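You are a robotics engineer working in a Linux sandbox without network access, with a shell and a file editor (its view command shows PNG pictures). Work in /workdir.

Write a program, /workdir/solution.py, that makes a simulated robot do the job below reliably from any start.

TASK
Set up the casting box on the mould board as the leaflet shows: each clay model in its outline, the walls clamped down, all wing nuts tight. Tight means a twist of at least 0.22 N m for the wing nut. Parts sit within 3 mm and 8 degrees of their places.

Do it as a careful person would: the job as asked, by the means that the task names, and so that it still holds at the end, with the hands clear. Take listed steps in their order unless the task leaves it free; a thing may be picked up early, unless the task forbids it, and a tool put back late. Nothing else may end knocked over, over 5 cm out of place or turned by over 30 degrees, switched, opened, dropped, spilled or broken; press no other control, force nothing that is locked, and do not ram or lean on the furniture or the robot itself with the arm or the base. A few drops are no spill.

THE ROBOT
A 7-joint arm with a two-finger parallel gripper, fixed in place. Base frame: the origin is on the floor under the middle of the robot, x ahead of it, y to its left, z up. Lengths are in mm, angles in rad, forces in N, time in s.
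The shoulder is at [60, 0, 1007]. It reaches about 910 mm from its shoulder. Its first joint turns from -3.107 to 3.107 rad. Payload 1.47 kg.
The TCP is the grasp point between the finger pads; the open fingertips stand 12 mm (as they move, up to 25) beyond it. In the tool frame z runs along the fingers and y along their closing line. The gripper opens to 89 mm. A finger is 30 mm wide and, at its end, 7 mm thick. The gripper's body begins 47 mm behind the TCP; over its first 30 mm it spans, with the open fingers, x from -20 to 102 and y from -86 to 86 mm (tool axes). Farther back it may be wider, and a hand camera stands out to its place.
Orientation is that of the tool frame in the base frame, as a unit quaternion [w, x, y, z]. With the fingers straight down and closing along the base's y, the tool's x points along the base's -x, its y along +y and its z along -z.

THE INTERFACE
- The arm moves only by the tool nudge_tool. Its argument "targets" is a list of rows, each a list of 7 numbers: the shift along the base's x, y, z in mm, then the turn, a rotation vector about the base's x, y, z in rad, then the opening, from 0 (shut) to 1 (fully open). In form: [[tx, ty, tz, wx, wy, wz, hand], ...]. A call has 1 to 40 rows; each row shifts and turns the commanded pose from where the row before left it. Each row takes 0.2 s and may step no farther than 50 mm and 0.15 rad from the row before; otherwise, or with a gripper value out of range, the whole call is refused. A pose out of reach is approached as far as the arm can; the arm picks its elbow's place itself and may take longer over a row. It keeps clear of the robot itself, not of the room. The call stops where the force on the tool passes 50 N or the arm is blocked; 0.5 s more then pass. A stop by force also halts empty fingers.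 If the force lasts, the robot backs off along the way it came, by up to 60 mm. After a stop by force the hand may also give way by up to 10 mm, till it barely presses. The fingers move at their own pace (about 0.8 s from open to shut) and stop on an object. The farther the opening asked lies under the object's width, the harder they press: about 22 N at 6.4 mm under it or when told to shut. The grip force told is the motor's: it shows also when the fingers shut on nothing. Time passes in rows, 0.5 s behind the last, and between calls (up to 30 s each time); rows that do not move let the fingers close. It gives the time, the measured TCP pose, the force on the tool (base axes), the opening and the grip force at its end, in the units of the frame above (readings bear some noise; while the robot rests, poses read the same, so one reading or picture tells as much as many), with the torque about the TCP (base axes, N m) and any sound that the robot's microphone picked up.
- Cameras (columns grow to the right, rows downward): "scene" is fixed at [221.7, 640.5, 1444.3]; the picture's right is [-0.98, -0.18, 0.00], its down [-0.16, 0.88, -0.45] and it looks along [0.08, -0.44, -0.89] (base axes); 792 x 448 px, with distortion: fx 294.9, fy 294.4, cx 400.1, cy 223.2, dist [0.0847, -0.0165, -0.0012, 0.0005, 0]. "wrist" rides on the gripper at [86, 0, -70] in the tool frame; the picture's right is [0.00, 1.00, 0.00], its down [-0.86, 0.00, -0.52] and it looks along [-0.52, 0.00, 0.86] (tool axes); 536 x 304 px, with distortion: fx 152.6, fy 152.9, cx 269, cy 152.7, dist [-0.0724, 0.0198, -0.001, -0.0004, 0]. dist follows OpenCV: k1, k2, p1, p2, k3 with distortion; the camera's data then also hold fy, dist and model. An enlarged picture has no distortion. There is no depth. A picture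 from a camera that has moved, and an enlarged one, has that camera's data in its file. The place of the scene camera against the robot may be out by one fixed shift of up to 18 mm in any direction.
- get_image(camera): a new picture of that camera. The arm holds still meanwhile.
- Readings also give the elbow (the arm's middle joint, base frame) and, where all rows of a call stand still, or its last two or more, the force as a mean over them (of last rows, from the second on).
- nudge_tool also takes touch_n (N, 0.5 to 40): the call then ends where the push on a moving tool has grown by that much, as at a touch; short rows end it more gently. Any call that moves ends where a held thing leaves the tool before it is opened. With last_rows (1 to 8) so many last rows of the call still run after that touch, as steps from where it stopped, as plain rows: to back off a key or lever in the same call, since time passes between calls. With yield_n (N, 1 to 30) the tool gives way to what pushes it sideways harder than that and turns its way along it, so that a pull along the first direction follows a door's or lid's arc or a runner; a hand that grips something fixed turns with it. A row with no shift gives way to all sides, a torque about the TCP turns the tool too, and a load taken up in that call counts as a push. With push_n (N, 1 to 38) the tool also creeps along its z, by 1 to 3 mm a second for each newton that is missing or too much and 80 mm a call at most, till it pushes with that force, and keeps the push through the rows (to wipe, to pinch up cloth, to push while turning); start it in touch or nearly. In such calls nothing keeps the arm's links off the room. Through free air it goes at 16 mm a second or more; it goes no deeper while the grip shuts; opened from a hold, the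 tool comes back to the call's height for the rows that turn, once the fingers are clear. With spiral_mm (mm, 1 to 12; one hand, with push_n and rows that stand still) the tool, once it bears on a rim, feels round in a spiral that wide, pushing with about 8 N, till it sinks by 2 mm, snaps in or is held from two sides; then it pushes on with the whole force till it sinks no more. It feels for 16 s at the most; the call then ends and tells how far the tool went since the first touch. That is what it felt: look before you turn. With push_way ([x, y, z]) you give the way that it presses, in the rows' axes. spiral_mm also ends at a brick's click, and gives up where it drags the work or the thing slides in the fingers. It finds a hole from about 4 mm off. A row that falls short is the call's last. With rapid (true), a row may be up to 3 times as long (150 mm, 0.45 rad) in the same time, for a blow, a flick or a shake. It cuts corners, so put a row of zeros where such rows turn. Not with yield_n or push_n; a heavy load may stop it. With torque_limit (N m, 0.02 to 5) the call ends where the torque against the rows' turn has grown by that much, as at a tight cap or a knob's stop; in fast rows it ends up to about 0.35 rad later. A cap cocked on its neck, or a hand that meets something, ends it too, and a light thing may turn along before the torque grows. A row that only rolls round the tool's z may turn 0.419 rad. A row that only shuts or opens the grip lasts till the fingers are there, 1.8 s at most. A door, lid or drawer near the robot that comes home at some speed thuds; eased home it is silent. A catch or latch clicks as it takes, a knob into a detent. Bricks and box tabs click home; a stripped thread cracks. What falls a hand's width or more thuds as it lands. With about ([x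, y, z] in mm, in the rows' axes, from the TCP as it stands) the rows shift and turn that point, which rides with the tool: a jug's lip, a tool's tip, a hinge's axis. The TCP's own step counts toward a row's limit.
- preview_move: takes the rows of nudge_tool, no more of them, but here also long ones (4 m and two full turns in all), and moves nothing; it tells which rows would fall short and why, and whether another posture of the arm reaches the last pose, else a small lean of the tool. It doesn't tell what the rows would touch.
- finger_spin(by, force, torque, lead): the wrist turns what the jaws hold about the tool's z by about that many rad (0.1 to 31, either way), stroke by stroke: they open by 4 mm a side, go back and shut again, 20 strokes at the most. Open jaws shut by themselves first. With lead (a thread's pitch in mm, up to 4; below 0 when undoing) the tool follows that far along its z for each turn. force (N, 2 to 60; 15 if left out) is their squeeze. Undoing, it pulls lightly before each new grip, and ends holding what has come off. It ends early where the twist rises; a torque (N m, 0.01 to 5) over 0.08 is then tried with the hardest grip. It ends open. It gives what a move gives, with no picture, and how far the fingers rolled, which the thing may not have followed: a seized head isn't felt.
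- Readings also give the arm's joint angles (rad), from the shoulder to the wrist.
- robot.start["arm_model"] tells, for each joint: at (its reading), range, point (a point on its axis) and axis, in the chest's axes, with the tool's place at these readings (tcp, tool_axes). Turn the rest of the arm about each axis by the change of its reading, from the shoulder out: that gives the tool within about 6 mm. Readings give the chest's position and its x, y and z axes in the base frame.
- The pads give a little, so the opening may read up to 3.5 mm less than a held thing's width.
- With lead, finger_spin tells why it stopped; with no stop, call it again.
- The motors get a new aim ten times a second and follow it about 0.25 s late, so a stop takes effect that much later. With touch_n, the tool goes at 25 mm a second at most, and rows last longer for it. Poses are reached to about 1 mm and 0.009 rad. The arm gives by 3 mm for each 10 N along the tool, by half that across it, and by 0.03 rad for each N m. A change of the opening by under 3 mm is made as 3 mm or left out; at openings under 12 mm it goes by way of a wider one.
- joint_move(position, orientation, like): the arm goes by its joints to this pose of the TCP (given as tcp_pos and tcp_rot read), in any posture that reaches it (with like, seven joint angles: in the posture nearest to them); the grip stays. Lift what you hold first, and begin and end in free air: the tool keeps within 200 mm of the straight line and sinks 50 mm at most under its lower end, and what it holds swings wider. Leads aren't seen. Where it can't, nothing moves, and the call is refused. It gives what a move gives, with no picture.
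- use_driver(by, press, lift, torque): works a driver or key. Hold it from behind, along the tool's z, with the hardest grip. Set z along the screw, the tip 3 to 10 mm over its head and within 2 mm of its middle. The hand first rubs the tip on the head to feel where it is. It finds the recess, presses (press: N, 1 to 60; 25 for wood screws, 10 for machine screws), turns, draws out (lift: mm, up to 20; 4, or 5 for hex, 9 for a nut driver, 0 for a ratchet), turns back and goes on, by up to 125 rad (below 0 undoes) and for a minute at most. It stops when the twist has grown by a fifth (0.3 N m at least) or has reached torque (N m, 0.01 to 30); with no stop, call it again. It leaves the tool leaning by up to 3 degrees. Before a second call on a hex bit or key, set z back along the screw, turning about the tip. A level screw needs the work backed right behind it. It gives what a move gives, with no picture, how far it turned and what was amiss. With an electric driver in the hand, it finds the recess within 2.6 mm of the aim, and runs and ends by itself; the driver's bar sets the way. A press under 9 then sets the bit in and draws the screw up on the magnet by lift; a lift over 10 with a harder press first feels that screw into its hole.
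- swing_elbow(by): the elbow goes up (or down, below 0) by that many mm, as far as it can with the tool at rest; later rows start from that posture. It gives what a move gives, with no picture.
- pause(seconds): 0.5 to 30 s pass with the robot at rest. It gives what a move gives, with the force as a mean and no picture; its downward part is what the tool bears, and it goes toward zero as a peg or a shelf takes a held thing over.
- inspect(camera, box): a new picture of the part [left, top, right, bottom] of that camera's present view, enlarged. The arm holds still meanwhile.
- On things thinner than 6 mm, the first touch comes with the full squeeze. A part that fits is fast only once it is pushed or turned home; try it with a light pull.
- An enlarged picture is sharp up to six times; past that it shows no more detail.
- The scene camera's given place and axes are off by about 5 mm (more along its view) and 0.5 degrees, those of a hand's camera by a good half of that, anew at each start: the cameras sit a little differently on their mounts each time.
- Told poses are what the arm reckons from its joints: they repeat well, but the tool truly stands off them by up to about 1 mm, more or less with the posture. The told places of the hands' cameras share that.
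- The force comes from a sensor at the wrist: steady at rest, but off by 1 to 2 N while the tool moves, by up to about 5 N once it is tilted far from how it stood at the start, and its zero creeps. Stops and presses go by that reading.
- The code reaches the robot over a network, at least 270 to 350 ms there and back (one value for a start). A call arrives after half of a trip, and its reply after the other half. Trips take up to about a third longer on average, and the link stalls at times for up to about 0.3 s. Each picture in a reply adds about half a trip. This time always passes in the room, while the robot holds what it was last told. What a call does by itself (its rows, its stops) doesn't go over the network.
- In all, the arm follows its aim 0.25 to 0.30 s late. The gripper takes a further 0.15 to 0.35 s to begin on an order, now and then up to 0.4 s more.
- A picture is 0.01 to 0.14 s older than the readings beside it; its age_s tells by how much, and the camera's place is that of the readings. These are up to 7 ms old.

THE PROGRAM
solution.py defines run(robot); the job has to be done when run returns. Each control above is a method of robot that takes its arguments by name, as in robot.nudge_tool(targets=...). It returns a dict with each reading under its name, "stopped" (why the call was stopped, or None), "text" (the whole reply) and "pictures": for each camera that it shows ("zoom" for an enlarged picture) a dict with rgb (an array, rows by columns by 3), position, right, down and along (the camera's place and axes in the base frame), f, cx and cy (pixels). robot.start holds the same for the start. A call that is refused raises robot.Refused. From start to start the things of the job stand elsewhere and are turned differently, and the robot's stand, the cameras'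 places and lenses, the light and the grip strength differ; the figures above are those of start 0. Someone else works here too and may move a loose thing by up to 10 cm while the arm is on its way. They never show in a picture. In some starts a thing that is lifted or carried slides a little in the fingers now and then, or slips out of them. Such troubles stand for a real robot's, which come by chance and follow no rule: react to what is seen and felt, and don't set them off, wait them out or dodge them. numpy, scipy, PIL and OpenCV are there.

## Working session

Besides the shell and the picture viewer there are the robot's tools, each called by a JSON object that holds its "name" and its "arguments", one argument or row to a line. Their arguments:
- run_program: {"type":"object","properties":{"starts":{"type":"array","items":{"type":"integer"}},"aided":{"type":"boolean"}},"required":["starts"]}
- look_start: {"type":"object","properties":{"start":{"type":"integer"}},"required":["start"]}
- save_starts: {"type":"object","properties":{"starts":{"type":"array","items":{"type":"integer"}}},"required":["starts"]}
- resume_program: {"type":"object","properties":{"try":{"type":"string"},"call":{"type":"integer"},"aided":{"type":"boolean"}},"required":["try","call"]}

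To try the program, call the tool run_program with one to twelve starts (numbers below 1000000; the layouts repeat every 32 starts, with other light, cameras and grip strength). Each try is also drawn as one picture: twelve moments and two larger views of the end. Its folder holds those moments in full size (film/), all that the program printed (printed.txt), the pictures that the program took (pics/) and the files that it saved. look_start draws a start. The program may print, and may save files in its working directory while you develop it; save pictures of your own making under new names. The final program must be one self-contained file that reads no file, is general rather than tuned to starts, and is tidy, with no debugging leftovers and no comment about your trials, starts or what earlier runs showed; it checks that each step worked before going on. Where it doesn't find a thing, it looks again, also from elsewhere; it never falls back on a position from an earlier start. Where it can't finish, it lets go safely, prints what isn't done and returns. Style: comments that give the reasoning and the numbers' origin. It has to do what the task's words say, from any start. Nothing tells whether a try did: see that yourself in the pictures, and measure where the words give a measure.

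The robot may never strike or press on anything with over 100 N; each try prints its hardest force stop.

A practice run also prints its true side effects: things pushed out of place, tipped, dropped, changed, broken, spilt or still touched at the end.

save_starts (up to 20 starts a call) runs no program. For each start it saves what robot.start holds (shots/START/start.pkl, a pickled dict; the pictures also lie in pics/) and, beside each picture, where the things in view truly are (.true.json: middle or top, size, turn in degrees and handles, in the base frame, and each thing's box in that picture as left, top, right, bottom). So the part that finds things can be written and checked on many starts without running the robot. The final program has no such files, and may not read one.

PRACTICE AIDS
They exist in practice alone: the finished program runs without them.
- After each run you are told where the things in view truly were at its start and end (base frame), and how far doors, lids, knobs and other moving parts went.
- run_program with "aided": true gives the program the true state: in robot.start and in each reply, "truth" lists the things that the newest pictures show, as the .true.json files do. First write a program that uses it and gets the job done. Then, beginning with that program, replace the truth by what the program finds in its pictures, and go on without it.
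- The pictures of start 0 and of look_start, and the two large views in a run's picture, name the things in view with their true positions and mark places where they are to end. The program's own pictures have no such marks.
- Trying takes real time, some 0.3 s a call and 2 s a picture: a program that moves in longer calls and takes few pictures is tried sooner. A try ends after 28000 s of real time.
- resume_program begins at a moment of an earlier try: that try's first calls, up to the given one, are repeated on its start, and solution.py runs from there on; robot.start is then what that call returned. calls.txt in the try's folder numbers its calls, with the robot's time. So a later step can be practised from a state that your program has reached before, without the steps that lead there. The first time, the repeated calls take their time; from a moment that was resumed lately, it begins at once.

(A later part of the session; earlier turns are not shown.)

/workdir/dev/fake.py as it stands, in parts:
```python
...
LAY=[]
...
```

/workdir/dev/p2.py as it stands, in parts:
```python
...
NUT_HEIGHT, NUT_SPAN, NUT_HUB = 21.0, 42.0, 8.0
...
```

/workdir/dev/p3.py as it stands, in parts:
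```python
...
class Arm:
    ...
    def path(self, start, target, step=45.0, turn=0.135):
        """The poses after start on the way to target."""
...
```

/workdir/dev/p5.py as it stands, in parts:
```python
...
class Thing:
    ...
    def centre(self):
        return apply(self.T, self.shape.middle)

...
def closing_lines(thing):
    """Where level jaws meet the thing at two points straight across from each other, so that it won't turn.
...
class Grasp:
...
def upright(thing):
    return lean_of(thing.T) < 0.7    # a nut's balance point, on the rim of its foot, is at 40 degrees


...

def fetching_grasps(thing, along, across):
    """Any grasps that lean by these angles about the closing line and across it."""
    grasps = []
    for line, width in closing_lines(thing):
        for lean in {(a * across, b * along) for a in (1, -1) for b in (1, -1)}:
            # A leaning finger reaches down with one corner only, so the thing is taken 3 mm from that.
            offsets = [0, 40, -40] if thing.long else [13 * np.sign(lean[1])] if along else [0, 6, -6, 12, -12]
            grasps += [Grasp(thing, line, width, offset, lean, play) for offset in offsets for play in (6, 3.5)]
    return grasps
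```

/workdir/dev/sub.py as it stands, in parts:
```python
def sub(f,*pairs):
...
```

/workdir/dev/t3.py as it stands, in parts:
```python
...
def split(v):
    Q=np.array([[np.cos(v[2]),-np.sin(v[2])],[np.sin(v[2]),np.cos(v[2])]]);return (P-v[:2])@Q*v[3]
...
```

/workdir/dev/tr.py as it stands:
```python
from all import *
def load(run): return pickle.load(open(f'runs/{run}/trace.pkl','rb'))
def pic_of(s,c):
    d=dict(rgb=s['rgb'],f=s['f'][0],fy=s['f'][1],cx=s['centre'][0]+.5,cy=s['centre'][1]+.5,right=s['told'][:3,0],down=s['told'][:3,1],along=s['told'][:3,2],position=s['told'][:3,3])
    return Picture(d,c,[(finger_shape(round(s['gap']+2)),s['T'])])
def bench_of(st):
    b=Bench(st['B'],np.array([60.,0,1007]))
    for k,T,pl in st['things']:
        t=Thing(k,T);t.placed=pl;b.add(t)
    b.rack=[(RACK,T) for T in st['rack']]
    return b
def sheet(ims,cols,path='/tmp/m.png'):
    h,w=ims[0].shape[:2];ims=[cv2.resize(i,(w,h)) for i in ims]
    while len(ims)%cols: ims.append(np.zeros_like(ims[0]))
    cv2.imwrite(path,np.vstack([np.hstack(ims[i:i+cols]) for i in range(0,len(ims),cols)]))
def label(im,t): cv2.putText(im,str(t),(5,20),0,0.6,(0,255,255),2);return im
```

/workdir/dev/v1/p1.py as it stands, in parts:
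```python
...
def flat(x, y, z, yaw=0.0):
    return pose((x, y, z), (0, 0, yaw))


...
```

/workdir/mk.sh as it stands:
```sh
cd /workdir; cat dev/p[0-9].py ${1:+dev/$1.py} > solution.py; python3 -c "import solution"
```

```bash
cd /workdir && cat dev/p9.py dev/dbg.py dev/fake.py
```

```text
# ---------------------------------------------------------------------------
# The wing nuts, and the job as a whole.
# ---------------------------------------------------------------------------
SNUG, TIGHT = 0.15, 0.4    # N m; the job asks for 0.22, and the wrist's reading is good to 0.04
TWIST_RATE = 8.0    # N m for each rad that the hand turns against a seated nut (it feels like 6 to 10)


class Job(Fitter):
    clamped = False

    def grip_nut(self, nut, way=1):
        """The tool pose that takes a nut on its stud by the hub, with the wrist wound back for a turn this way."""
        return min((grasp.T for grasp in hub_grasps(nut)),
                   key=lambda T: (way * self.arm.polar(T)[3] + WRIST_LIMIT) % (2 * np.pi))

    def regrip(self, nut, way=1):
        """Opens past the wings, winds the wrist back and shuts again."""
        arm, T = self.arm, self.grip_nut(nut, way)
        back = arm.polar(arm.aim)[3] - arm.polar(T)[3]
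        count = int(abs(back) / 0.4) + 1    # a row that only rolls may turn 0.419 rad
        steps = [STILL, difference(T @ flat(0, 0, 0, back), arm.aim, np.eye(3))]
        steps += [np.r_[0, 0, 0, 0, 0, back / count]] * count + [STILL] * 2
        arm.rows(steps + [STILL] * 2, [NUT_SPAN + 10] * len(steps) + [0] * 2)
        if arm.stopped or abs(arm.gap - 2 * NUT_HUB) > 4:
            raise Failed("the jaws didn't get hold of a nut on its stud")
        self.hold = inv(T) @ nut.T

    def turn_nut(self, nut, angle, pace, **options):
        """Turns the gripped nut down its thread (up, below 0), in strokes; says whether the twist stopped it."""
        arm, way = self.arm, np.sign(angle)
        while way * angle > 0.01:
            stroke = min(way * angle, WRIST_LIMIT - way * arm.polar(arm.aim)[3])
            if stroke < min(way * angle, 1.0):
                self.regrip(nut, way)
                continue
            start, wrist = arm.aim @ self.hold, arm.polar(arm.aim)[3]
            turns = way * np.linspace(0, stroke, int(stroke / pace) + 2)[1:]
            arm.follow([start @ flat(0, 0, -PITCH * a / 2 / np.pi, -a) @ inv(self.hold) for a in turns], **options)
            turned = arm.polar(arm.aim)[3] - wrist
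            nut.T = nut.T @ flat(0, 0, -PITCH * turned / 2 / np.pi, -turned)
            if arm.stopped:
                return True
            angle -= turned
        return False

    def reach_nut(self, nut):
        """Looks how a nut stands on its stud, and brings the open jaws down beside the flats of its wings."""
        self.arm.set_gap(NUT_SPAN + 10)
        self.travel(shifted(self.grip_nut(nut), UP * 32))
        picture, screens = self.look(box(nut.shape.vertices, nut.T, 14)), self.bench.screens(nut)
        poses = [nut.T @ flat(0, 0, 0, yaw) for yaw in np.arange(-1.6, 1.6, 0.08)]
        fit = max((refine(nut.shape, T, [picture], (0.4, 0.4, 2, 0.003, 0.003, 0.1), screens=screens)
                   for T in sweep(nut.shape, poses, grid(UP, UP, 8, 0, 1), [picture], 0.7, screens)),
                  key=lambda fit: fit.support)
        if fit.support < 0.5:
            nut.T = nut.T @ flat(0, 0, 0, 1.0)    # so that the next look comes from another side
            raise Failed("a nut isn't seen on its stud")
        nut.T = flat(*nut.T[:2, 3], fit.T[2, 3], yaw_of(fit.T))
        if self.lower(self.grip_nut(nut), 4, 4) > 2.5:
            raise Failed("a finger met something beside a nut")

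    def screw_on(self, place):
        """Starts a nut that rests on its stud's thread, and runs it down to 1 mm above its washer."""
        arm, nut, seat = self.arm, self.bench.part_at("nut", place), (self.bench.board @ place)[2, 3]
        self.reach_nut(nut)
        nut.T[2, 3] = min(nut.T[2, 3], seat + THREAD_START)
        for _ in range(6):
            self.regrip(nut)
            # The arm gives by 2.5 mm under 5 N: so much it presses while turning, and then pulls.
            arm.move(shifted(arm.aim, -UP * 2.5))
            self.turn_nut(nut, WRIST_LIMIT - arm.polar(arm.aim)[3], 0.14, torque_limit=SNUG)
            low = arm.T[2, 3]
            arm.move(shifted(arm.aim, UP * 5.5))
            caught = arm.T[2, 3] - low < 1.5
            arm.move(shifted(arm.aim, UP * (low - arm.aim[2, 3])))
            nut.T[2, 3] = (arm.aim @ self.hold)[2, 3]
            if caught:
                self.turn_nut(nut, max(0, nut.T[2, 3] - seat - 1) / PITCH * 2 * np.pi, 0.4, torque_limit=SNUG)
                self.release(8)
                return True
        raise Failed("a nut doesn't take the thread")

    def tighten(self, place, twist, undo=0.0):
        """Turns a nut until it withstands a twist while the hand rests, and then back by undo.

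        The jaws take the hub, and when that slips they come up against the flats of the wings.
        """
        arm, nut, seat = self.arm, self.bench.part_at("nut", place), (self.bench.board @ place)[2, 3]
        self.reach_nut(nut)
        zero = arm.torque[2]
        self.regrip(nut)
        for _ in range(120):    # the bar gives: the last 0.3 N m may take 2 rad
            felt = arm.torque[2] - zero
            if felt >= twist or nut.T[2, 3] < seat - 3:
                break
            if felt < 0.05 and not self.turn_nut(nut, np.pi, 0.1, torque_limit=0.13):
                continue
            # A stop lets the twist go again, so the rest is done in steps that can't overshoot by much.
            self.turn_nut(nut, (twist + 0.1 - felt) / TWIST_RATE, 0.04)
        if felt < twist:
            raise Failed("a nut turns on without getting tight")
        if nut.T[2, 3] > seat + 3:    # a picture tells the height within 1.2 mm
            raise Failed("a nut has jammed above its washer")
        if undo:
            self.turn_nut(nut, -undo, 0.14)
        self.release(8)
        return True

    def clamp(self):
        """Tightens the two nuts of each bar by turns.

        A bar rocks on its wall: the first nut levers the far end up until the second nut stops it.
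        So the first is eased again, by the 0.8 rad that the wings have between the jaws and 1 rad
        more, which lets the second bring the bar down level. The last round proves that all four hold.
        """
        places = KIT["nut"]
        for first, second in (places[::2], places[1::2]):
            self.persist(self.tighten, first, SNUG, 1.8)
            for place in (second, first):
                self.persist(self.tighten, place, TIGHT)
        for place in places[::-1]:
            self.persist(self.tighten, place, TIGHT)
        self.clamped = True

    def install(self, kind, place):
        """Takes a part one step toward its place; says whether it is there."""
        if self.bench.part_at(kind, place):
            return True
        entry = self.bench.board @ place @ flat(0, 0, THREAD_START * (kind == "nut"))
        thing = self.find(kind, entry[:3, 3])
        if kind == "nut" and np.linalg.norm(thing.T[:3, 3] - entry[:3, 3]) < 5:    # it has dropped onto its stud
            thing.T, thing.placed = flat(*entry[:3, 3], yaw_of(thing.T)), True
            return True
        grasp, goal = self.plan(thing) or (None, None)
        if not grasp:
            self.make_way(thing)
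        elif goal is None:
            self.stand_up(thing, grasp)
        else:
            self.pick(thing, grasp)
            self.seat(goal)
            thing.T = goal
            self.release(rise=100 if thing.long else 60)
            if not self.sits(thing):
                raise Failed(f"the {kind} isn't seen in its place")
            thing.placed = True
        return thing.placed

    def persist(self, step, *arguments):
        """Repeats a step until it says that it is done, freeing the hand after any trouble."""
        trouble = None
        for _ in range(12):
            try:
                if trouble:
                    self.clear_hand()
                    trouble = None
                if step(*arguments):
                    return
            except Failed as failure:
                trouble = failure
                print(f"Trying again: {trouble}.")
        raise trouble or Failed("a part can't be brought to where the hand can take it")

    def assemble(self, kinds):
        for kind in kinds:
            for place in KIT[kind]:
                self.persist(self.install, kind, place)
                if kind == "nut":
                    self.persist(self.screw_on, place)

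    def review_models(self):
        """Says whether all models are still in their outlines; any that isn't is put in again."""
        board = self.bench.board
        self.arm.set_gap(FULL_GAP)
        self.go_to_view(board[:3, 3], 230, out=0.17)
        picture = self.look(box(OUTLINES.point, board, 12))
        models = [thing for thing in self.bench.things if thing.kind in MODELS]
        for model in models:
            model.placed = model.placed and self.sits(model, picture)
        if all(model.placed for model in models):
            return True
        self.assemble(MODELS)
        return False

    def run(self):
        self.find_board()
        for tiles in TILES:
            if self.missing():
                self.survey(tiles)
        self.assemble(MODELS)
        self.persist(self.review_models)
        self.assemble(KIT)
        self.clamp()
        self.persist(self.review_models)    # this also leaves the open hand well above the box

    def give_up(self, trouble):
        """Lets go safely and tells what is left to do."""
        left = ["everything"]
        if self.bench:
            with contextlib.suppress(Failed):
                self.clear_hand()
            if self.held:    # there was no way to a free spot: it goes down gently where it is
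                with contextlib.suppress(Failed):
                    self.lower(flat(0, 0, self.bench.table), 4, 3)
                    self.release()
            counts = {kind: sum(not self.bench.part_at(kind, place) for place in KIT[kind]) for kind in KIT}
            left = [f"placing {count} x {kind}" for kind, count in counts.items() if count]
            left += ["tightening the nuts"] * (not self.clamped)
        print(f"Stopped, because {trouble}. Not done: {', '.join(left) or 'the last check'}.")


def run(robot):
    job = Job(robot)
    try:
        job.run()
        print("The casting box is set up and clamped.")
    except Failed as trouble:
        job.give_up(trouble)


# ---- development trace ----
import pickle,time as _time,traceback
np.set_printoptions(precision=1,suppress=True,linewidth=220)
_S=dict(calls=0,t=0,shots=[],job=None,states={},depth=0)
class _Spy:
    def __init__(s,r): s.r=r;s.start=r.start;s.Refused=r.Refused
    def __getattr__(s,n):
        def f(**k):
            d=getattr(s.r,n)(**k);_S['calls']+=1;_S['t']=d.get('t',_S['t']);st=d.get('stopped')
            extra=[l for l in d['text'].split('\n') if any(w in l for w in('sound','heard','spiral','felt','short','reach','thud','crack','click'))]
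            if n!='inspect' and (extra or (st and 'as much as was asked' not in st and 'by the amount asked' not in st) or 'push_n' in k): _log('  !',n,{a:b for a,b in k.items() if a!='targets'} if n=='nudge_tool' else '',(st or '')[:160],[e[:200] for e in extra if e[:30]!=(st or '')[:30]],'gap',d.get('finger_gap'),'F',d.get('force'))
            return d
        return f
def _log(*a):
    with open('log.txt','a') as f: print('%4d %4.0f'%(_S['calls'],_S['t']),*a,file=f)
def _d(A,B,axes=np.eye(3)): return difference(A,B,axes)*[1,1,1,57.3,57.3,57.3]
def _state(j): return dict(c=j.correction,B=j.bench.board,things=[(t.kind,t.T.copy(),t.placed) for t in j.bench.things],rack=[T for _,T in j.bench.rack],ground=j.bench.ground,mount=j.mount,ceiling=j.ceiling,aim=j.arm.aim,hand=j.arm.hand,pictures={k:{a:b for a,b in v.items() if a!='rgb'} for k,v in j.pictures.items()})
def _wrap(name,after):
    f=getattr(Job,name)
    def g(s,*a,**k):
        pre=(s.hold,a[0].T.copy() if a and hasattr(a[0],'kind') else None);r=f(s,*a,**k);after(s,r,pre,*a,**k);return r
    setattr(Job,name,g)
_wrap('calibrate',lambda s,r,p,*a:_log('cal',s.correction[:3,3],np.degrees(rotvec(s.correction)).round(2).tolist(),s.bench.board[:3,3],'%.2f'%np.degrees(yaw_of(s.bench.board))))
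_wrap('survey',lambda s,r,p,*a,**k:(_log('survey missing',s.missing()),_S['states'].setdefault('survey',_state(s))))
_wrap('locate',lambda s,r,p,t:_log('locate',t.kind,r,t.centre,'moved %.1f'%np.linalg.norm(t.T[:3,3]-p[1][:3,3]),'merit',_S.get('merit'),'r %.0f'%s.arm.radius(t.centre)))
_wrap('pick',lambda s,r,p,t,g:_log('pick',t.kind,'w %.1f gap %.1f play %.1f'%(g.width,s.arm.gap,(g.gap-g.width)/2),'polar',s.arm.polar(g.T)[3:].round(2).tolist(),'J3 %.2f'%s.arm.joints[2]))
_wrap('measure_hold',lambda s,r,p:_log(' hold',_d(s.hold,p[0]),'sup %.2f'%r.support))
_wrap('lower',lambda s,r,p,T,st,to:_log('  lower %.1f'%r,bool(s.arm.stopped),'err',_d(s.arm.T,s.arm.aim)[[0,1,5]].round(2).tolist()) if s.held else (_log('  lower(pick) %.1f'%r) if s.arm.stopped else None))
_wrap('seat',lambda s,r,p,g:_log(' seated',_d(s.arm.T@s.hold,g,g[:3,:3]),'F',s.arm.force))
_wrap('sits',lambda s,r,p,t,*a:_log(' sits',t.kind,r,_S.get('fit')))
_wrap('set_aside',lambda s,r,p:_log(' aside',s.arm.T[:3,3]))
_wrap('stand_up',lambda s,r,p,n,g:_log(' stood',n.centre,s.arm.joints))
_wrap('screw_on',lambda s,r,p,pl:(_log('== screwed'),_S['states'].update({_S['calls']:_state(s)})))
_wrap('turn_nut',lambda s,r,p,n,a,pace,**k:_S.setdefault('tw',[]).append(('%.2f'%s.arm.torque[2] if abs(a)<1 else '|' if r else '~')) if k.get('torque_limit')!=SNUG else _log('  turn %.2f'%a,r,'z %.2f'%(n.T[2,3]-s.bench.board[2,3]-66),'tcp %.1f'%(s.arm.T[2,3]-s.bench.board[2,3]),'gap',s.arm.gap,'F',s.arm.force,'M %.2f'%s.arm.torque[2]))
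_wrap('reach_nut',lambda s,r,p,n:_log('reach nut z %.2f'%(n.T[2,3]-s.bench.board[2,3]-66),_d(n.T,p[1]),'M %.2f'%s.arm.torque[2]))
_wrap('tighten',lambda s,r,p,pl,*a:(_log('== tight',a,'z %.2f'%(s.bench.part_at('nut',pl).T[2,3]-s.bench.board[2,3]-66),'twists',' '.join(_S.pop('tw',[]))),_S['states'].update({_S['calls']:_state(s)})))
def _inst(s,r,p,k,pl):
    if _S['calls'] not in _S['states']:
        _S['states'][_S['calls']]=_state(s)
        if r: _log('== installed',k)
_wrap('install',_inst)
def _look(s,pic,p,pts): _S['shots'].append(dict(call=_S['calls'],rgb=pic.rgb,f=pic.f,centre=pic.centre,told=pic.told,T=s.arm.T,gap=s.arm.gap,hold=s.hold if s.held else None,kind=s.held and s.held.kind))
_wrap('look',_look)
_find=Search.find
def _f(s,*a,**k):
    r=_find(s,*a,**k);_S['merit']=[round(float(m),2) for m,_ in sorted(r,key=lambda x:-x[0])[:2]];return r
Search.find=_f
_refine=refine
def refine(sh,T,*a,**k):
    r=_refine(sh,T,*a,**k);_S['fit']='%s sup %.2f'%(_d(r.T,T),r.support);return r
_F=Failed.__init__
def _fi(s,*a): _F(s,*a);_log('  FAILED',*a)
Failed.__init__=_fi
_run=run
def run(robot):
    try: _run(_Spy(robot))
    finally:
        _log('end, cpu %.0f'%_time.process_time());pickle.dump(dict(shots=_S['shots'],states=_S['states']),open('trace.pkl','wb'))
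"""python3 dev/fake.py a b : planning only, with a perfect robot, on mixed layouts"""
from tr import *
LAY=[]
for f in sorted(glob.glob('runs/*/trace.pkl')):
    if os.path.basename(os.path.dirname(f))>='016':
        st=pickle.load(open(f,'rb'))['states'].get('survey')
        if st and len(st['things'])>=21:
            th=[(k,inv(st['B'])@T) for k,T,_ in st['things']]
            if not any(k=='tub' for k,_ in th): th.append(('tub',flat(401,379,-18)))
            LAY.append((f.split('/')[1],th,[inv(st['B'])@T for T in st['rack']]))
BO=pickle.load(open('dev/boards.pkl','rb'))
class FArm(Arm):
    want=None;n=0
    def call(s,c,**k):
        s.stopped=None
        if c=='joint_move': return
        T=s.aim
        for r in k['targets']:
            assert np.linalg.norm(r[:3])<=50 and np.linalg.norm(r[3:6])<=(0.419 if np.linalg.norm(r[3:5])<1e-3 and np.linalg.norm(r[:3])<2 else 0.15),r
            T=stepped(T,np.array(r[:6]),np.eye(3));s.n+=1
        s.T=T;s.gap=max(r[6]*FULL_GAP,s.want if r[6]==0 else 0)
class FJob(Job):
    def __init__(s,r):
        Job.__init__(s,r);s.arm=FArm(r);s.arm.joints[2]=0;s.log=[]
    def look(s,p): return None
    def find(s,k,n):
        s.last=s.bench.loose(k)[0];s.last=Job.find(s,k,n);return s.last
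    def locate(s,t):
        wrist = wrap(s.arm.polar(t.T @ FINGERS_DOWN)[3] + np.pi / 2, np.pi) if t.long else 0.0
        s.go_to_view(t.centre,210 if t.long else 150,wrist);return True
    def pick(s,t,g): s.arm.want=g.width;Job.pick(s,t,g)
    def set_aside(s): s.log.append('aside '+s.held.kind);Job.set_aside(s)
    def measure_hold(s): pass
    def sits(s,*a): return True
    def lower(s,T,step,touch):
        up={2.5:25,3:4,7:4}.get(touch,0);return Job.lower(s,shifted(T,UP*up),step,touch)+up
    def screw_on(s,p):
        nut=s.bench.part_at('nut',p);s.arm.want=16;s.arm.set_gap(52);s.travel(shifted(s.grip_nut(nut),UP*32));s.lower(s.grip_nut(nut),4,4);s.regrip(nut);s.turn_nut(nut,33,.4);s.release(8);return True
    def tighten(s,p,*a):
        nut=s.bench.part_at('nut',p);s.arm.set_gap(52);s.travel(shifted(s.grip_nut(nut),UP*32));s.lower(s.grip_nut(nut),4,4);s.regrip(nut);s.turn_nut(nut,1,.4);s.release(8);return True
import builtins
builtins.print,_p=lambda *a,**k:None if str(a[0]).startswith('Trying') else _p(*a,**k),print
for i in (range(*map(int,sys.argv[1:3])) if sys.argv[1]!='-' else map(int,sys.argv[2:])):
    n=i%20;name,th,rack=LAY[(i*7+i//20)%len(LAY)]
    class R: pass
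    r=R();r.start=pickle.load(open(f'shots/{n}/start.pkl','rb'));r.Refused=KeyError
    j=FJob(r);B=BO[n][0];yaw=yaw_of(B)
    if np.cos(yaw+1.18)<0: yaw+=np.pi
    B=flat(*B[:2,3],758,yaw);j.bench=Bench(B,j.arm.shoulder);t0=time.time()
    try:
        j.arm.T=j.arm.aim=j.view_pose(B[:3,3],215,0,-.15 if j.reaches(j.view_pose(B[:3,3],215,0,-.15)) else 0)
        for x,y in TILES[0]+TILES[1]:
            try: j.go_to_view((B@flat(x,y,-18))[:3,3],300,out=.36)
            except NoWay: j.log.append(f'tile {x} {y}')
        for k,T in th: j.bench.add(Thing(k,B@T))
        j.bench.rack=[(RACK,B@T) for T in rack]
        j.assemble(MODELS);j.persist(j.review_models);j.assemble(KIT);j.clamp();j.persist(j.review_models);res='ok'
    except Failed as e:
        t=j.last;res='FAILED '+str(e)+str((t.kind,round(j.arm.radius(t.centre)),apply(inv(B),t.centre).round().tolist(),round(np.degrees(yaw_of(inv(B)@t.T)))))
        h=j.bench.heights(1);im=cv2.cvtColor((255-((h.map-740)>1)*60-(h.map-740).clip(0,150)).astype(np.uint8),cv2.COLOR_GRAY2BGR)
        cv2.circle(im,tuple((t.centre[:2]-h.corner).astype(int)),30,(0,0,255),3);cv2.imwrite(f'/tmp/fail{i}.png',label(cv2.resize(im[400:1900,900:][::-1],None,fx=.3,fy=.3,interpolation=cv2.INTER_AREA),i))
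    print(i,n,name,res,j.log[:8],'rows',j.arm.n,'%.0fs'%(time.time()-t0),flush=True)
```

```bash
cd /workdir && cat dev/sub.py && python3 - <<'E'
import sys; sys.path.insert(0,'dev')
from sub import sub
sub('p5','''            offsets = [0, 40, -40] if thing.long else [13 * np.sign(lean[1])] if along else [0, 6, -6, 12, -12]
            grasps += [Grasp(thing, line, width, offset, lean, play) for offset in offsets for play in (6, 3.5)]
    return grasps
''','''            small = [13 * np.sign(lean[1])] if along else [0, 6, -6, 12, -12]
            grasps += [Grasp(thing, line, width, offset, lean, play) for play in (6, 3.5)
                       for offset in ([0, 40, -40, 75, -75] if thing.long else small)]
    if thing.kind == "nut" and not upright(thing) and not along:
        # The fingers are just wide enough to take a lying nut between its foot and the tops of both wings.
        x, y, _ = thing.T[:3, 2]
        lines = [flat(*thing.centre[:2], thing.foot, np.arctan2(y, x) + side * np.pi / 2) for side in (1, -1)]
        grasps += [Grasp(thing, line, NUT_HEIGHT, play=play) for line in lines for play in (6, 3.5)]
    return grasps
''')
sub('p6','np.arange(0, 0.9, 0.12)),','np.arange(-0.36, 0.9, 0.12)),')
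E
sh mk.sh dbg; export OMP_NUM_THREADS=1; (python3 dev/fake.py - 29 37 24 49 > /tmp/f1.txt 2>&1 &  python3 dev/fake.py - 21 54 51 12 46 > /tmp/f2.txt 2>&1; wait); cat /tmp/f1.txt /tmp/f2.txt
```

```text
def sub(f,*pairs):
    s=open(f'/workdir/dev/{f}.py').read()
    for a,b in zip(pairs[::2],pairs[1::2]):
        if isinstance(a,tuple):
            assert s.count(a[0])==1,(f,a,s.count(a[0]));i=s.index(a[0]);s=s[:i]+b+s[s.index(a[1],i):]
        else:
            assert s.count(a)==1,(f,a,s.count(a));s=s.replace(a,b)
    open(f'/workdir/dev/{f}.py','w').write(s)
29 9 021_start5 FAILED the nut can't be taken where it lies('nut', 182, [114.0, -157.0, -10.0], 72) ['aside nut', 'aside nut'] rows 3319 25s
37 17 021_start5 FAILED the nut can't be taken where it lies('nut', 386, [114.0, -157.0, -10.0], 72) ['aside owl', 'aside nut', 'aside nut', 'aside nut'] rows 3525 26s
24 4 021_start1 FAILED a part can't be brought to where the hand can take it('washer', 166, [82.0, -167.0, -14.0], 4) ['aside washer', 'aside nut', 'aside nut', 'aside nut', 'aside nut', 'aside nut', 'aside nut', 'aside nut'] rows 2764 56s
49 9 021_start1 FAILED a part can't be brought to where the hand can take it('washer', 163, [82.0, -167.0, -14.0], 4) ['aside washer', 'aside nut', 'aside nut', 'aside nut', 'aside nut', 'aside nut', 'aside nut', 'aside nut'] rows 2787 58s
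21 1 021_start5 FAILED a part can't be brought to where the hand can take it('bar', 825, [-378.0, 244.0, -12.0], 11) ['aside washer', 'aside washer', 'aside washer', 'aside washer', 'aside washer', 'aside washer', 'aside washer', 'aside washer'] rows 2212 60s
54 14 021_start5 FAILED a part can't be brought to where the hand can take it('bar', 822, [-378.0, 244.0, -12.0], 11) ['aside owl', 'aside washer', 'aside washer', 'aside washer', 'aside washer', 'aside washer', 'aside washer', 'aside washer'] rows 2164 63s
51 11 021_start8 FAILED a part can't be brought to where the hand can take it('bar', 911, [-365.0, 245.0, -12.0], 164) ['aside leaf', 'aside bar', 'aside washer', 'aside nut', 'aside washer', 'aside nut', 'aside nut', 'aside nut'] rows 2604 73s
12 12 021_start5 FAILED a part can't be brought to where the hand can take it('bar', 874, [-378.0, 244.0, -12.0], 11) ['aside washer', 'aside washer', 'aside washer', 'aside washer', 'aside washer', 'aside washer', 'aside washer', 'aside washer'] rows 2285 52s
46 6 021_start5 FAILED a part can't be brought to where the hand can take it('bar', 862, [-378.0, 244.0, -12.0], 11) ['aside washer', 'aside washer', 'aside washer', 'aside washer', 'aside washer', 'aside washer', 'aside washer', 'aside washer'] rows 2061 60s
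```

```bash
cd /workdir && python3 - <<'E'
import sys; sys.path.insert(0,'dev')
from sub import sub
sub('p5',('def fetching_grasps','    return grasps\n'),'''def fetching_grasps(thing, along, across):
    """Any grasps that lean by these angles about the closing line and across it."""
    lines, grasps = list(closing_lines(thing)), []
    if thing.kind == "nut" and not upright(thing) and not along:
        # The fingers are just wide enough to take a lying nut between its foot and its wings' tops.
        x, y, _ = thing.T[:3, 2]
        lines += [(flat(*thing.centre[:2], thing.foot, np.arctan2(y, x) + side * np.pi / 2), NUT_HEIGHT - 1)
                  for side in (1, -1)]
    for line, width in lines:
        for lean in {(a * across, b * along) for a in (1, -1) for b in (1, -1)}:
            if thing.long:
                offsets = [0, 40, -40] + [75, -75] * bool(across)
            else:    # a leaning finger reaches down with one corner only, so the thing is taken 3 mm from that
                offsets = [13 * np.sign(lean[1])] if along else [0, 6, -6, 12, -12]
            grasps += [Grasp(thing, line, width, offset, lean, play) for offset in offsets for play in (6, 3.5)]
''')
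s=open('dev/fake.py').read()
s=s.replace("    n=i%20;name,th,rack=LAY[(i*7+i//20)%len(LAY)]\n","    n=i%20;name,th,rack=LAY[(i*7+i//20)%len(LAY)]\n    if i>=1000: name,th,rack=LAY[i-1000];n=int(name.split('start')[1])%32\n")
open('dev/fake.py','w').write(s)
E
sh mk.sh dbg; export OMP_NUM_THREADS=1; (python3 dev/fake.py - 29 37 1000 1001 1002 1003 1004 > /tmp/f1.txt 2>&1 &  python3 dev/fake.py - 1005 1006 1007 1008 1009 1010 1011 > /tmp/f2.txt 2>&1; wait); cat /tmp/f1.txt /tmp/f2.txt
```

```text
29 9 021_start5 FAILED the nut can't be taken where it lies('nut', 182, [114.0, -157.0, -10.0], 72) ['aside nut', 'aside nut'] rows 3319 27s
37 17 021_start5 ok ['aside owl', 'aside nut', 'aside nut'] rows 4358 21s
1000 0 017_start0 ok ['aside leaf', 'aside bar', 'aside washer', 'aside nut', 'aside nut'] rows 4544 43s
1001 1 021_start1 ok ['aside heart'] rows 4166 21s
1002 2 021_start2 ok ['aside heart', 'aside bar', 'aside nut', 'aside nut'] rows 4446 25s
1003 4 021_start4 ok ['aside leaf', 'aside nut'] rows 4376 21s
1004 5 021_start5 ok ['aside nut'] rows 4175 18s
1005 6 021_start6 ok ['aside bar', 'aside nut', 'aside nut'] rows 4347 24s
1006 7 021_start7 ok ['aside washer', 'aside nut', 'aside nut'] rows 4349 37s
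1007 8 021_start8 ok ['aside owl', 'aside bar', 'aside nut'] rows 4375 23s
Traceback (most recent call last):
  File "/workdir/dev/fake.py", line 45, in <module>
    if i>=1000: name,th,rack=LAY[i-1000];n=int(name.split('start')[1])%32
                             ~~~^^^^^^^^
IndexError: list index out of range
```

{"name": "run_program", "arguments": {
  "starts": [2,3,4,5,6,7]
}}

```text
start 2: the program ran to its end; ended at 2716 s after 1169 calls; force stops 0; side effects: none; picture: runs/022_start2/film.png
truly, at the start (base frame, mm): owl model middle [487.0, 111.0, 749.0], turned 149.0 degrees; bear model middle [715.0, -83.0, 749.0], turned -35.0 degrees; pig model middle [763.0, 46.0, 748.0], turned 100.0 degrees; paw model middle [685.0, 9.0, 748.0], turned -71.0 degrees; heart model middle [726.0, 335.0, 748.0], turned -65.0 degrees; leaf model middle [615.0, 255.0, 748.0], turned 46.0 degrees; long mould wall middle [131.0, 552.0, 772.0], turned -53.0 degrees; short mould wall middle [58.0, 496.0, 772.0], turned -53.0 degrees; clamp bar middle [281.0, 731.0, 746.0], turned -127.0 degrees; long mould wall middle [167.0, 580.0, 772.0], turned -53.0 degrees; short mould wall middle [94.0, 524.0, 772.0], turned -53.0 degrees; clamp bar middle [428.0, 621.0, 746.0], turned -36.0 degrees; thick washer middle [645.0, 307.0, 744.0], turned 127.0 degrees; thick washer middle [771.0, 153.0, 744.0], turned 112.0 degrees; thick washer middle [491.0, 45.0, 744.0], turned -40.0 degrees; thick washer middle [661.0, 179.0, 744.0], turned -162.0 degrees
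truly, at the end (base frame, mm): owl model middle [397.0, 412.0, 767.0], turned -45.0 degrees; bear model middle [440.0, 369.0, 767.0], turned -45.0 degrees; pig model middle [482.0, 327.0, 766.0], turned -45.0 degrees; paw model middle [353.0, 366.0, 766.0], turned -44.0 degrees; heart model middle [393.0, 324.0, 766.0], turned -45.0 degrees; leaf model middle [437.0, 281.0, 766.0], turned 135.0 degrees; long mould wall middle [367.0, 296.0, 778.0], turned 135.0 degrees; short mould wall middle [347.0, 417.0, 778.0], turned -135.0 degrees; clamp bar middle [347.0, 417.0, 810.0], turned -135.0 degrees; long mould wall middle [468.0, 398.0, 778.0], turned 135.0 degrees; short mould wall middle [488.0, 276.0, 778.0], turned -135.0 degrees; clamp bar middle [488.0, 276.0, 810.0], turned -135.0 degrees; thick washer middle [430.0, 500.0, 820.0], turned 166.0 degrees; thick washer middle [404.0, 193.0, 820.0], turned -116.0 degrees; thick washer middle [264.0, 334.0, 820.0], turned 13.0 degrees; thick washer middle [571.0, 360.0, 820.0], turned 147.0 degrees
Trying again: the long wall doesn't go into its place.
Trying again: the long wall doesn't go into its place.
Trying again: the bar slipped out of the fingers.
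Trying again: the jaws shut to 0 mm, the bar measures 24.
Trying again: the nut slipped out of the fingers.
Trying again: the jaws shut to 16 mm, the nut measures 20.
Trying again: the jaws shut to 14 mm, the nut measures 42.
Trying again: the jaws shut to 16 mm, the nut measures 20.
The casting box is set up and clamped.

start 3: the program ran to its end; ended at 1260 s after 616 calls; force stops 0; side effects: none; picture: runs/022_start3/film.png
truly, at the start (base frame, mm): owl model middle [578.0, 116.0, 749.0], turned -29.0 degrees; bear model middle [523.0, 45.0, 749.0], turned 112.0 degrees; pig model middle [851.0, 92.0, 748.0], turned -54.0 degrees; paw model middle [663.0, 17.0, 748.0], turned 63.0 degrees; heart model middle [743.0, 80.0, 748.0], turned -42.0 degrees; leaf model middle [823.0, 306.0, 748.0], turned 100.0 degrees; long mould wall middle [181.0, 470.0, 772.0], turned -51.0 degrees; short mould wall middle [110.0, 412.0, 772.0], turned -51.0 degrees; clamp bar middle [382.0, 626.0, 746.0], turned 126.0 degrees; long mould wall middle [216.0, 499.0, 772.0], turned -51.0 degrees; short mould wall middle [145.0, 441.0, 772.0], turned -51.0 degrees; clamp bar middle [294.0, 579.0, 746.0], turned -55.0 degrees; thick washer middle [446.0, -8.0, 744.0], turned -159.0 degrees; thick washer middle [726.0, -116.0, 744.0], turned -129.0 degrees; thick washer middle [608.0, -68.0, 744.0], turned -130.0 degrees; thick washer middle [617.0, 356.0, 744.0], turned 174.0 degrees
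truly, at the end (base frame, mm): owl model middle [398.0, 341.0, 767.0], turned -45.0 degrees; bear model middle [440.0, 299.0, 767.0], turned -45.0 degrees; pig model middle [482.0, 256.0, 766.0], turned -45.0 degrees; paw model middle [353.0, 297.0, 766.0], turned -44.0 degrees; heart model middle [393.0, 253.0, 766.0], turned -45.0 degrees; leaf model middle [437.0, 211.0, 766.0], turned 135.0 degrees; long mould wall middle [468.0, 327.0, 778.0], turned 135.0 degrees; short mould wall middle [110.0, 412.0, 772.0], turned -51.0 degrees; clamp bar middle [382.0, 626.0, 746.0], turned 126.0 degrees; long mould wall middle [366.0, 225.0, 778.0], turned -45.0 degrees; short mould wall middle [145.0, 441.0, 772.0], turned -51.0 degrees; clamp bar middle [294.0, 579.0, 746.0], turned -55.0 degrees; thick washer middle [446.0, -8.0, 744.0], turned -159.0 degrees; thick washer middle [617.0, 356.0, 744.0], turned 174.0 degrees; wing nut middle [548.0, 403.0, 748.0], turned 166.0 degrees; wing nut middle [675.0, 156.0, 748.0], turned 167.0 degrees
Trying again: the long wall doesn't go into its place.
Trying again: the long wall slipped out of the fingers.
Trying again: the long wall doesn't go into its place.
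Trying again: the long wall touched down too early.
Trying again: the long wall slipped out of the fingers.
Trying again: the long wall doesn't go into its place.
Trying again: the long wall touched down too early.
Trying again: the long wall doesn't go into its place.
Trying again: there is no free spot for the long wall.
Trying again: there is no free spot for the long wall.
Trying again: there is no free spot for the long wall.
Trying again: there is no free spot for the long wall.
Trying again: there is no free spot for the long wall.
Trying again: there is no free spot for the long wall.
Trying again: there is no free spot for the long wall.
Trying again: there is no free spot for the long wall.
Stopped, because there is no free spot for the long wall. Not done: placing 1 x long wall, placing 2 x short wall, placing 2 x bar, placing 4 x washer, placing 4 x nut, tightening the nuts.

start 4: the program ran to its end; ended at 2061 s after 835 calls; force stops 0; side effects: none; picture: runs/022_start4/film.png
truly, at the start (base frame, mm): owl model middle [258.0, -230.0, 749.0], turned 120.0 degrees; bear model middle [364.0, -260.0, 749.0], turned 51.0 degrees; pig model middle [461.0, -333.0, 748.0], turned 55.0 degrees; paw model middle [501.0, -207.0, 748.0], turned 30.0 degrees; heart model middle [617.0, -362.0, 748.0], turned -94.0 degrees; leaf model middle [227.0, -105.0, 748.0], turned -148.0 degrees; long mould wall middle [312.0, 352.0, 772.0], turned -89.0 degrees; short mould wall middle [220.0, 350.0, 772.0], turned -89.0 degrees; clamp bar middle [434.0, 390.0, 746.0], turned -101.0 degrees; long mould wall middle [358.0, 353.0, 772.0], turned -89.0 degrees; short mould wall middle [266.0, 351.0, 772.0], turned -89.0 degrees; clamp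 bar middle [564.0, 272.0, 746.0], turned -76.0 degrees; thick washer middle [622.0, 69.0, 744.0], turned -34.0 degrees; thick washer middle [599.0, -103.0, 744.0], turned 72.0 degrees; thick washer middle [374.0, -350.0, 744.0], turned -111.0 degrees; thick washer middle [633.0, -59.0, 744.0], turned -2.0 degrees
truly, at the end (base frame, mm): owl model middle [423.0, 110.0, 767.0], turned -90.0 degrees; bear model middle [422.0, 50.0, 767.0], turned -90.0 degrees; pig model middle [423.0, -10.0, 766.0], turned -90.0 degrees; paw model middle [359.0, 110.0, 766.0], turned -90.0 degrees; heart model middle [357.0, 50.0, 766.0], turned -90.0 degrees; leaf model middle [358.0, -10.0, 766.0], turned -90.0 degrees; long mould wall middle [318.0, 50.0, 778.0], turned -90.0 degrees; short mould wall middle [390.0, 150.0, 778.0], turned 180.0 degrees; clamp bar middle [390.0, 150.0, 810.0], turned -180.0 degrees; long mould wall middle [462.0, 49.0, 778.0], turned -90.0 degrees; short mould wall middle [391.0, -50.0, 778.0], turned 180.0 degrees; clamp bar middle [391.0, -50.0, 810.0], turned -180.0 degrees; thick washer middle [508.0, 150.0, 820.0], turned -79.0 degrees; thick washer middle [508.0, -49.0, 820.0], turned 113.0 degrees; thick washer middle [273.0, -50.0, 820.0], turned -121.0 degrees; thick washer middle [272.0, 150.0, 820.0], turned -177.0 degrees
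Trying again: the nut has turned in the fingers.
Trying again: the nut slipped out of the fingers.
The casting box is set up and clamped.

start 5: the program ran to its end; ended at 1976 s after 951 calls; force stops 0; side effects: none; picture: runs/022_start5/film.png
truly, at the start (base frame, mm): owl model middle [661.0, -322.0, 749.0], turned -150.0 degrees; bear model middle [384.0, -467.0, 749.0], turned -123.0 degrees; pig model middle [340.0, -295.0, 748.0], turned -130.0 degrees; paw model middle [622.0, -114.0, 748.0], turned -103.0 degrees; heart model middle [474.0, -346.0, 748.0], turned 49.0 degrees; leaf model middle [376.0, -406.0, 748.0], turned -101.0 degrees; long mould wall middle [369.0, 254.0, 772.0], turned -92.0 degrees; short mould wall middle [277.0, 257.0, 772.0], turned -92.0 degrees; clamp bar middle [517.0, 267.0, 746.0], turned 98.0 degrees; long mould wall middle [415.0, 252.0, 772.0], turned -92.0 degrees; short mould wall middle [323.0, 256.0, 772.0], turned -92.0 degrees; clamp bar middle [684.0, 328.0, 746.0], turned 101.0 degrees; thick washer middle [368.0, -222.0, 744.0], turned -98.0 degrees; thick washer middle [635.0, -28.0, 744.0], turned 115.0 degrees; thick washer middle [552.0, -304.0, 744.0], turned 102.0 degrees; thick washer middle [442.0, -419.0, 744.0], turned -141.0 degrees
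truly, at the end (base frame, mm): bear model middle [473.0, -50.0, 767.0], turned -90.0 degrees; pig model middle [473.0, -109.0, 766.0], turned -90.0 degrees; paw model middle [409.0, 10.0, 766.0], turned -90.0 degrees; heart model middle [407.0, -50.0, 766.0], turned -91.0 degrees; leaf model middle [408.0, -109.0, 766.0], turned -90.0 degrees; long mould wall middle [369.0, -49.0, 778.0], turned 90.0 degrees; short mould wall middle [441.0, 51.0, 778.0], turned 180.0 degrees; clamp bar middle [440.0, -150.0, 810.0], turned 0.0 degrees; long mould wall middle [512.0, -49.0, 778.0], turned 90.0 degrees; short mould wall middle [441.0, -150.0, 778.0], turned -180.0 degrees; clamp bar middle [440.0, 50.0, 810.0], turned 0.0 degrees; thick washer middle [323.0, 50.0, 820.0], turned -9.0 degrees; thick washer middle [322.0, -150.0, 820.0], turned -102.0 degrees; wing nut middle [284.0, -164.0, 748.0], turned -23.0 degrees; wing nut middle [322.0, 50.0, 835.0], turned -51.0 degrees; wing nut middle [558.0, 50.0, 835.0], turned -143.0 degrees
Trying again: the long wall doesn't go into its place.
Trying again: the long wall doesn't go into its place.
Trying again: the short wall slipped out of the fingers.
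Trying again: the nut slipped out of the fingers.
Trying again: the nut doesn't go into its place.
Trying again: the nut can't be taken where it lies.
Trying again: the nut can't be taken where it lies.
Trying again: the nut can't be taken where it lies.
Trying again: the nut can't be taken where it lies.
Trying again: the nut can't be taken where it lies.
Trying again: the nut can't be taken where it lies.
Trying again: the nut can't be taken where it lies.
Trying again: the nut can't be taken where it lies.
Trying again: the nut can't be taken where it lies.
Trying again: the nut can't be taken where it lies.
Trying again: the nut can't be taken where it lies.
Trying again: the nut can't be taken where it lies.
Stopped, because the nut can't be taken where it lies. Not done: placing 1 x nut, tightening the nuts.

start 6: the program ran to its end; ended at 2150 s after 871 calls; force stops 0; side effects: none; picture: runs/022_start6/film.png
truly, at the start (base frame, mm): owl model middle [698.0, -290.0, 749.0], turned -154.0 degrees; bear model middle [620.0, -215.0, 749.0], turned 128.0 degrees; pig model middle [383.0, -372.0, 748.0], turned 34.0 degrees; paw model middle [702.0, 147.0, 748.0], turned -20.0 degrees; heart model middle [516.0, -285.0, 748.0], turned -134.0 degrees; leaf model middle [579.0, -115.0, 748.0], turned -128.0 degrees; long mould wall middle [498.0, 401.0, 772.0], turned -99.0 degrees; short mould wall middle [407.0, 416.0, 772.0], turned -99.0 degrees; clamp bar middle [638.0, 431.0, 746.0], turned -78.0 degrees; long mould wall middle [543.0, 393.0, 772.0], turned -99.0 degrees; short mould wall middle [452.0, 408.0, 772.0], turned -99.0 degrees; clamp bar middle [731.0, 404.0, 746.0], turned 92.0 degrees; thick washer middle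 [470.0, -398.0, 744.0], turned 134.0 degrees; thick washer middle [410.0, -115.0, 744.0], turned -109.0 degrees; thick washer middle [496.0, -151.0, 744.0], turned -73.0 degrees; thick washer middle [735.0, -82.0, 744.0], turned 155.0 degrees
truly, at the end (base frame, mm): owl model middle [573.0, 160.0, 767.0], turned -90.0 degrees; bear model middle [572.0, 99.0, 767.0], turned -90.0 degrees; pig model middle [572.0, 40.0, 766.0], turned -90.0 degrees; paw model middle [509.0, 160.0, 766.0], turned -90.0 degrees; heart model middle [507.0, 101.0, 766.0], turned -90.0 degrees; leaf model middle [508.0, 40.0, 766.0], turned -90.0 degrees; long mould wall middle [468.0, 100.0, 778.0], turned -90.0 degrees; short mould wall middle [540.0, 200.0, 778.0], turned 180.0 degrees; clamp bar middle [541.0, -1.0, 810.0], turned 0.0 degrees; long mould wall middle [612.0, 100.0, 778.0], turned -90.0 degrees; short mould wall middle [541.0, 0.0, 778.0], turned 180.0 degrees; clamp bar middle [540.0, 199.0, 810.0], turned 0.0 degrees; thick washer middle [422.0, 1.0, 820.0], turned -143.0 degrees; thick washer middle [422.0, 199.0, 820.0], turned -16.0 degrees; thick washer middle [658.0, -1.0, 820.0], turned -117.0 degrees; thick washer middle [658.0, 199.0, 820.0], turned -166.0 degrees
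Trying again: the bear slipped out of the fingers.
The casting box is set up and clamped.

start 7: the program ran to its end; ended at 1965 s after 753 calls; force stops 0; side effects: none; picture: runs/022_start7/film.png
truly, at the start (base frame, mm): owl model middle [746.0, 125.0, 749.0], turned 41.0 degrees; bear model middle [606.0, 142.0, 749.0], turned -103.0 degrees; pig model middle [704.0, 56.0, 748.0], turned -161.0 degrees; paw model middle [537.0, 100.0, 748.0], turned 57.0 degrees; heart model middle [664.0, -4.0, 748.0], turned 10.0 degrees; leaf model middle [733.0, -88.0, 748.0], turned 163.0 degrees; long mould wall middle [193.0, 511.0, 772.0], turned -19.0 degrees; short mould wall middle [163.0, 424.0, 772.0], turned -19.0 degrees; clamp bar middle [303.0, 604.0, 746.0], turned -41.0 degrees; long mould wall middle [208.0, 554.0, 772.0], turned -19.0 degrees; short mould wall middle [178.0, 467.0, 772.0], turned -19.0 degrees; clamp bar middle [417.0, 608.0, 746.0], turned -51.0 degrees; thick washer middle [627.0, 444.0, 744.0], turned 121.0 degrees; thick washer middle [821.0, 67.0, 744.0], turned 40.0 degrees; thick washer middle [466.0, 59.0, 744.0], turned 132.0 degrees; thick washer middle [575.0, -31.0, 744.0], turned 118.0 degrees
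truly, at the end (base frame, mm): owl model middle [433.0, 376.0, 767.0], turned -45.0 degrees; bear model middle [476.0, 334.0, 767.0], turned -45.0 degrees; pig model middle [518.0, 292.0, 766.0], turned -45.0 degrees; paw model middle [389.0, 331.0, 766.0], turned -45.0 degrees; heart model middle [430.0, 288.0, 766.0], turned -45.0 degrees; leaf model middle [473.0, 246.0, 766.0], turned 133.0 degrees; long mould wall middle [504.0, 362.0, 778.0], turned 135.0 degrees; short mould wall middle [524.0, 241.0, 778.0], turned -135.0 degrees; clamp bar middle [382.0, 382.0, 810.0], turned -135.0 degrees; long mould wall middle [402.0, 261.0, 778.0], turned 135.0 degrees; short mould wall middle [382.0, 382.0, 778.0], turned -135.0 degrees; clamp bar middle [524.0, 240.0, 810.0], turned -135.0 degrees; thick washer middle [465.0, 466.0, 820.0], turned -26.0 degrees; thick washer middle [440.0, 157.0, 820.0], turned 47.0 degrees; thick washer middle [299.0, 298.0, 820.0], turned 155.0 degrees; wing nut middle [440.0, 157.0, 834.0], turned -15.0 degrees
Trying again: the bar slipped out of the fingers.
Trying again: the nut slipped out of the fingers.
The casting box is set up and clamped.
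```

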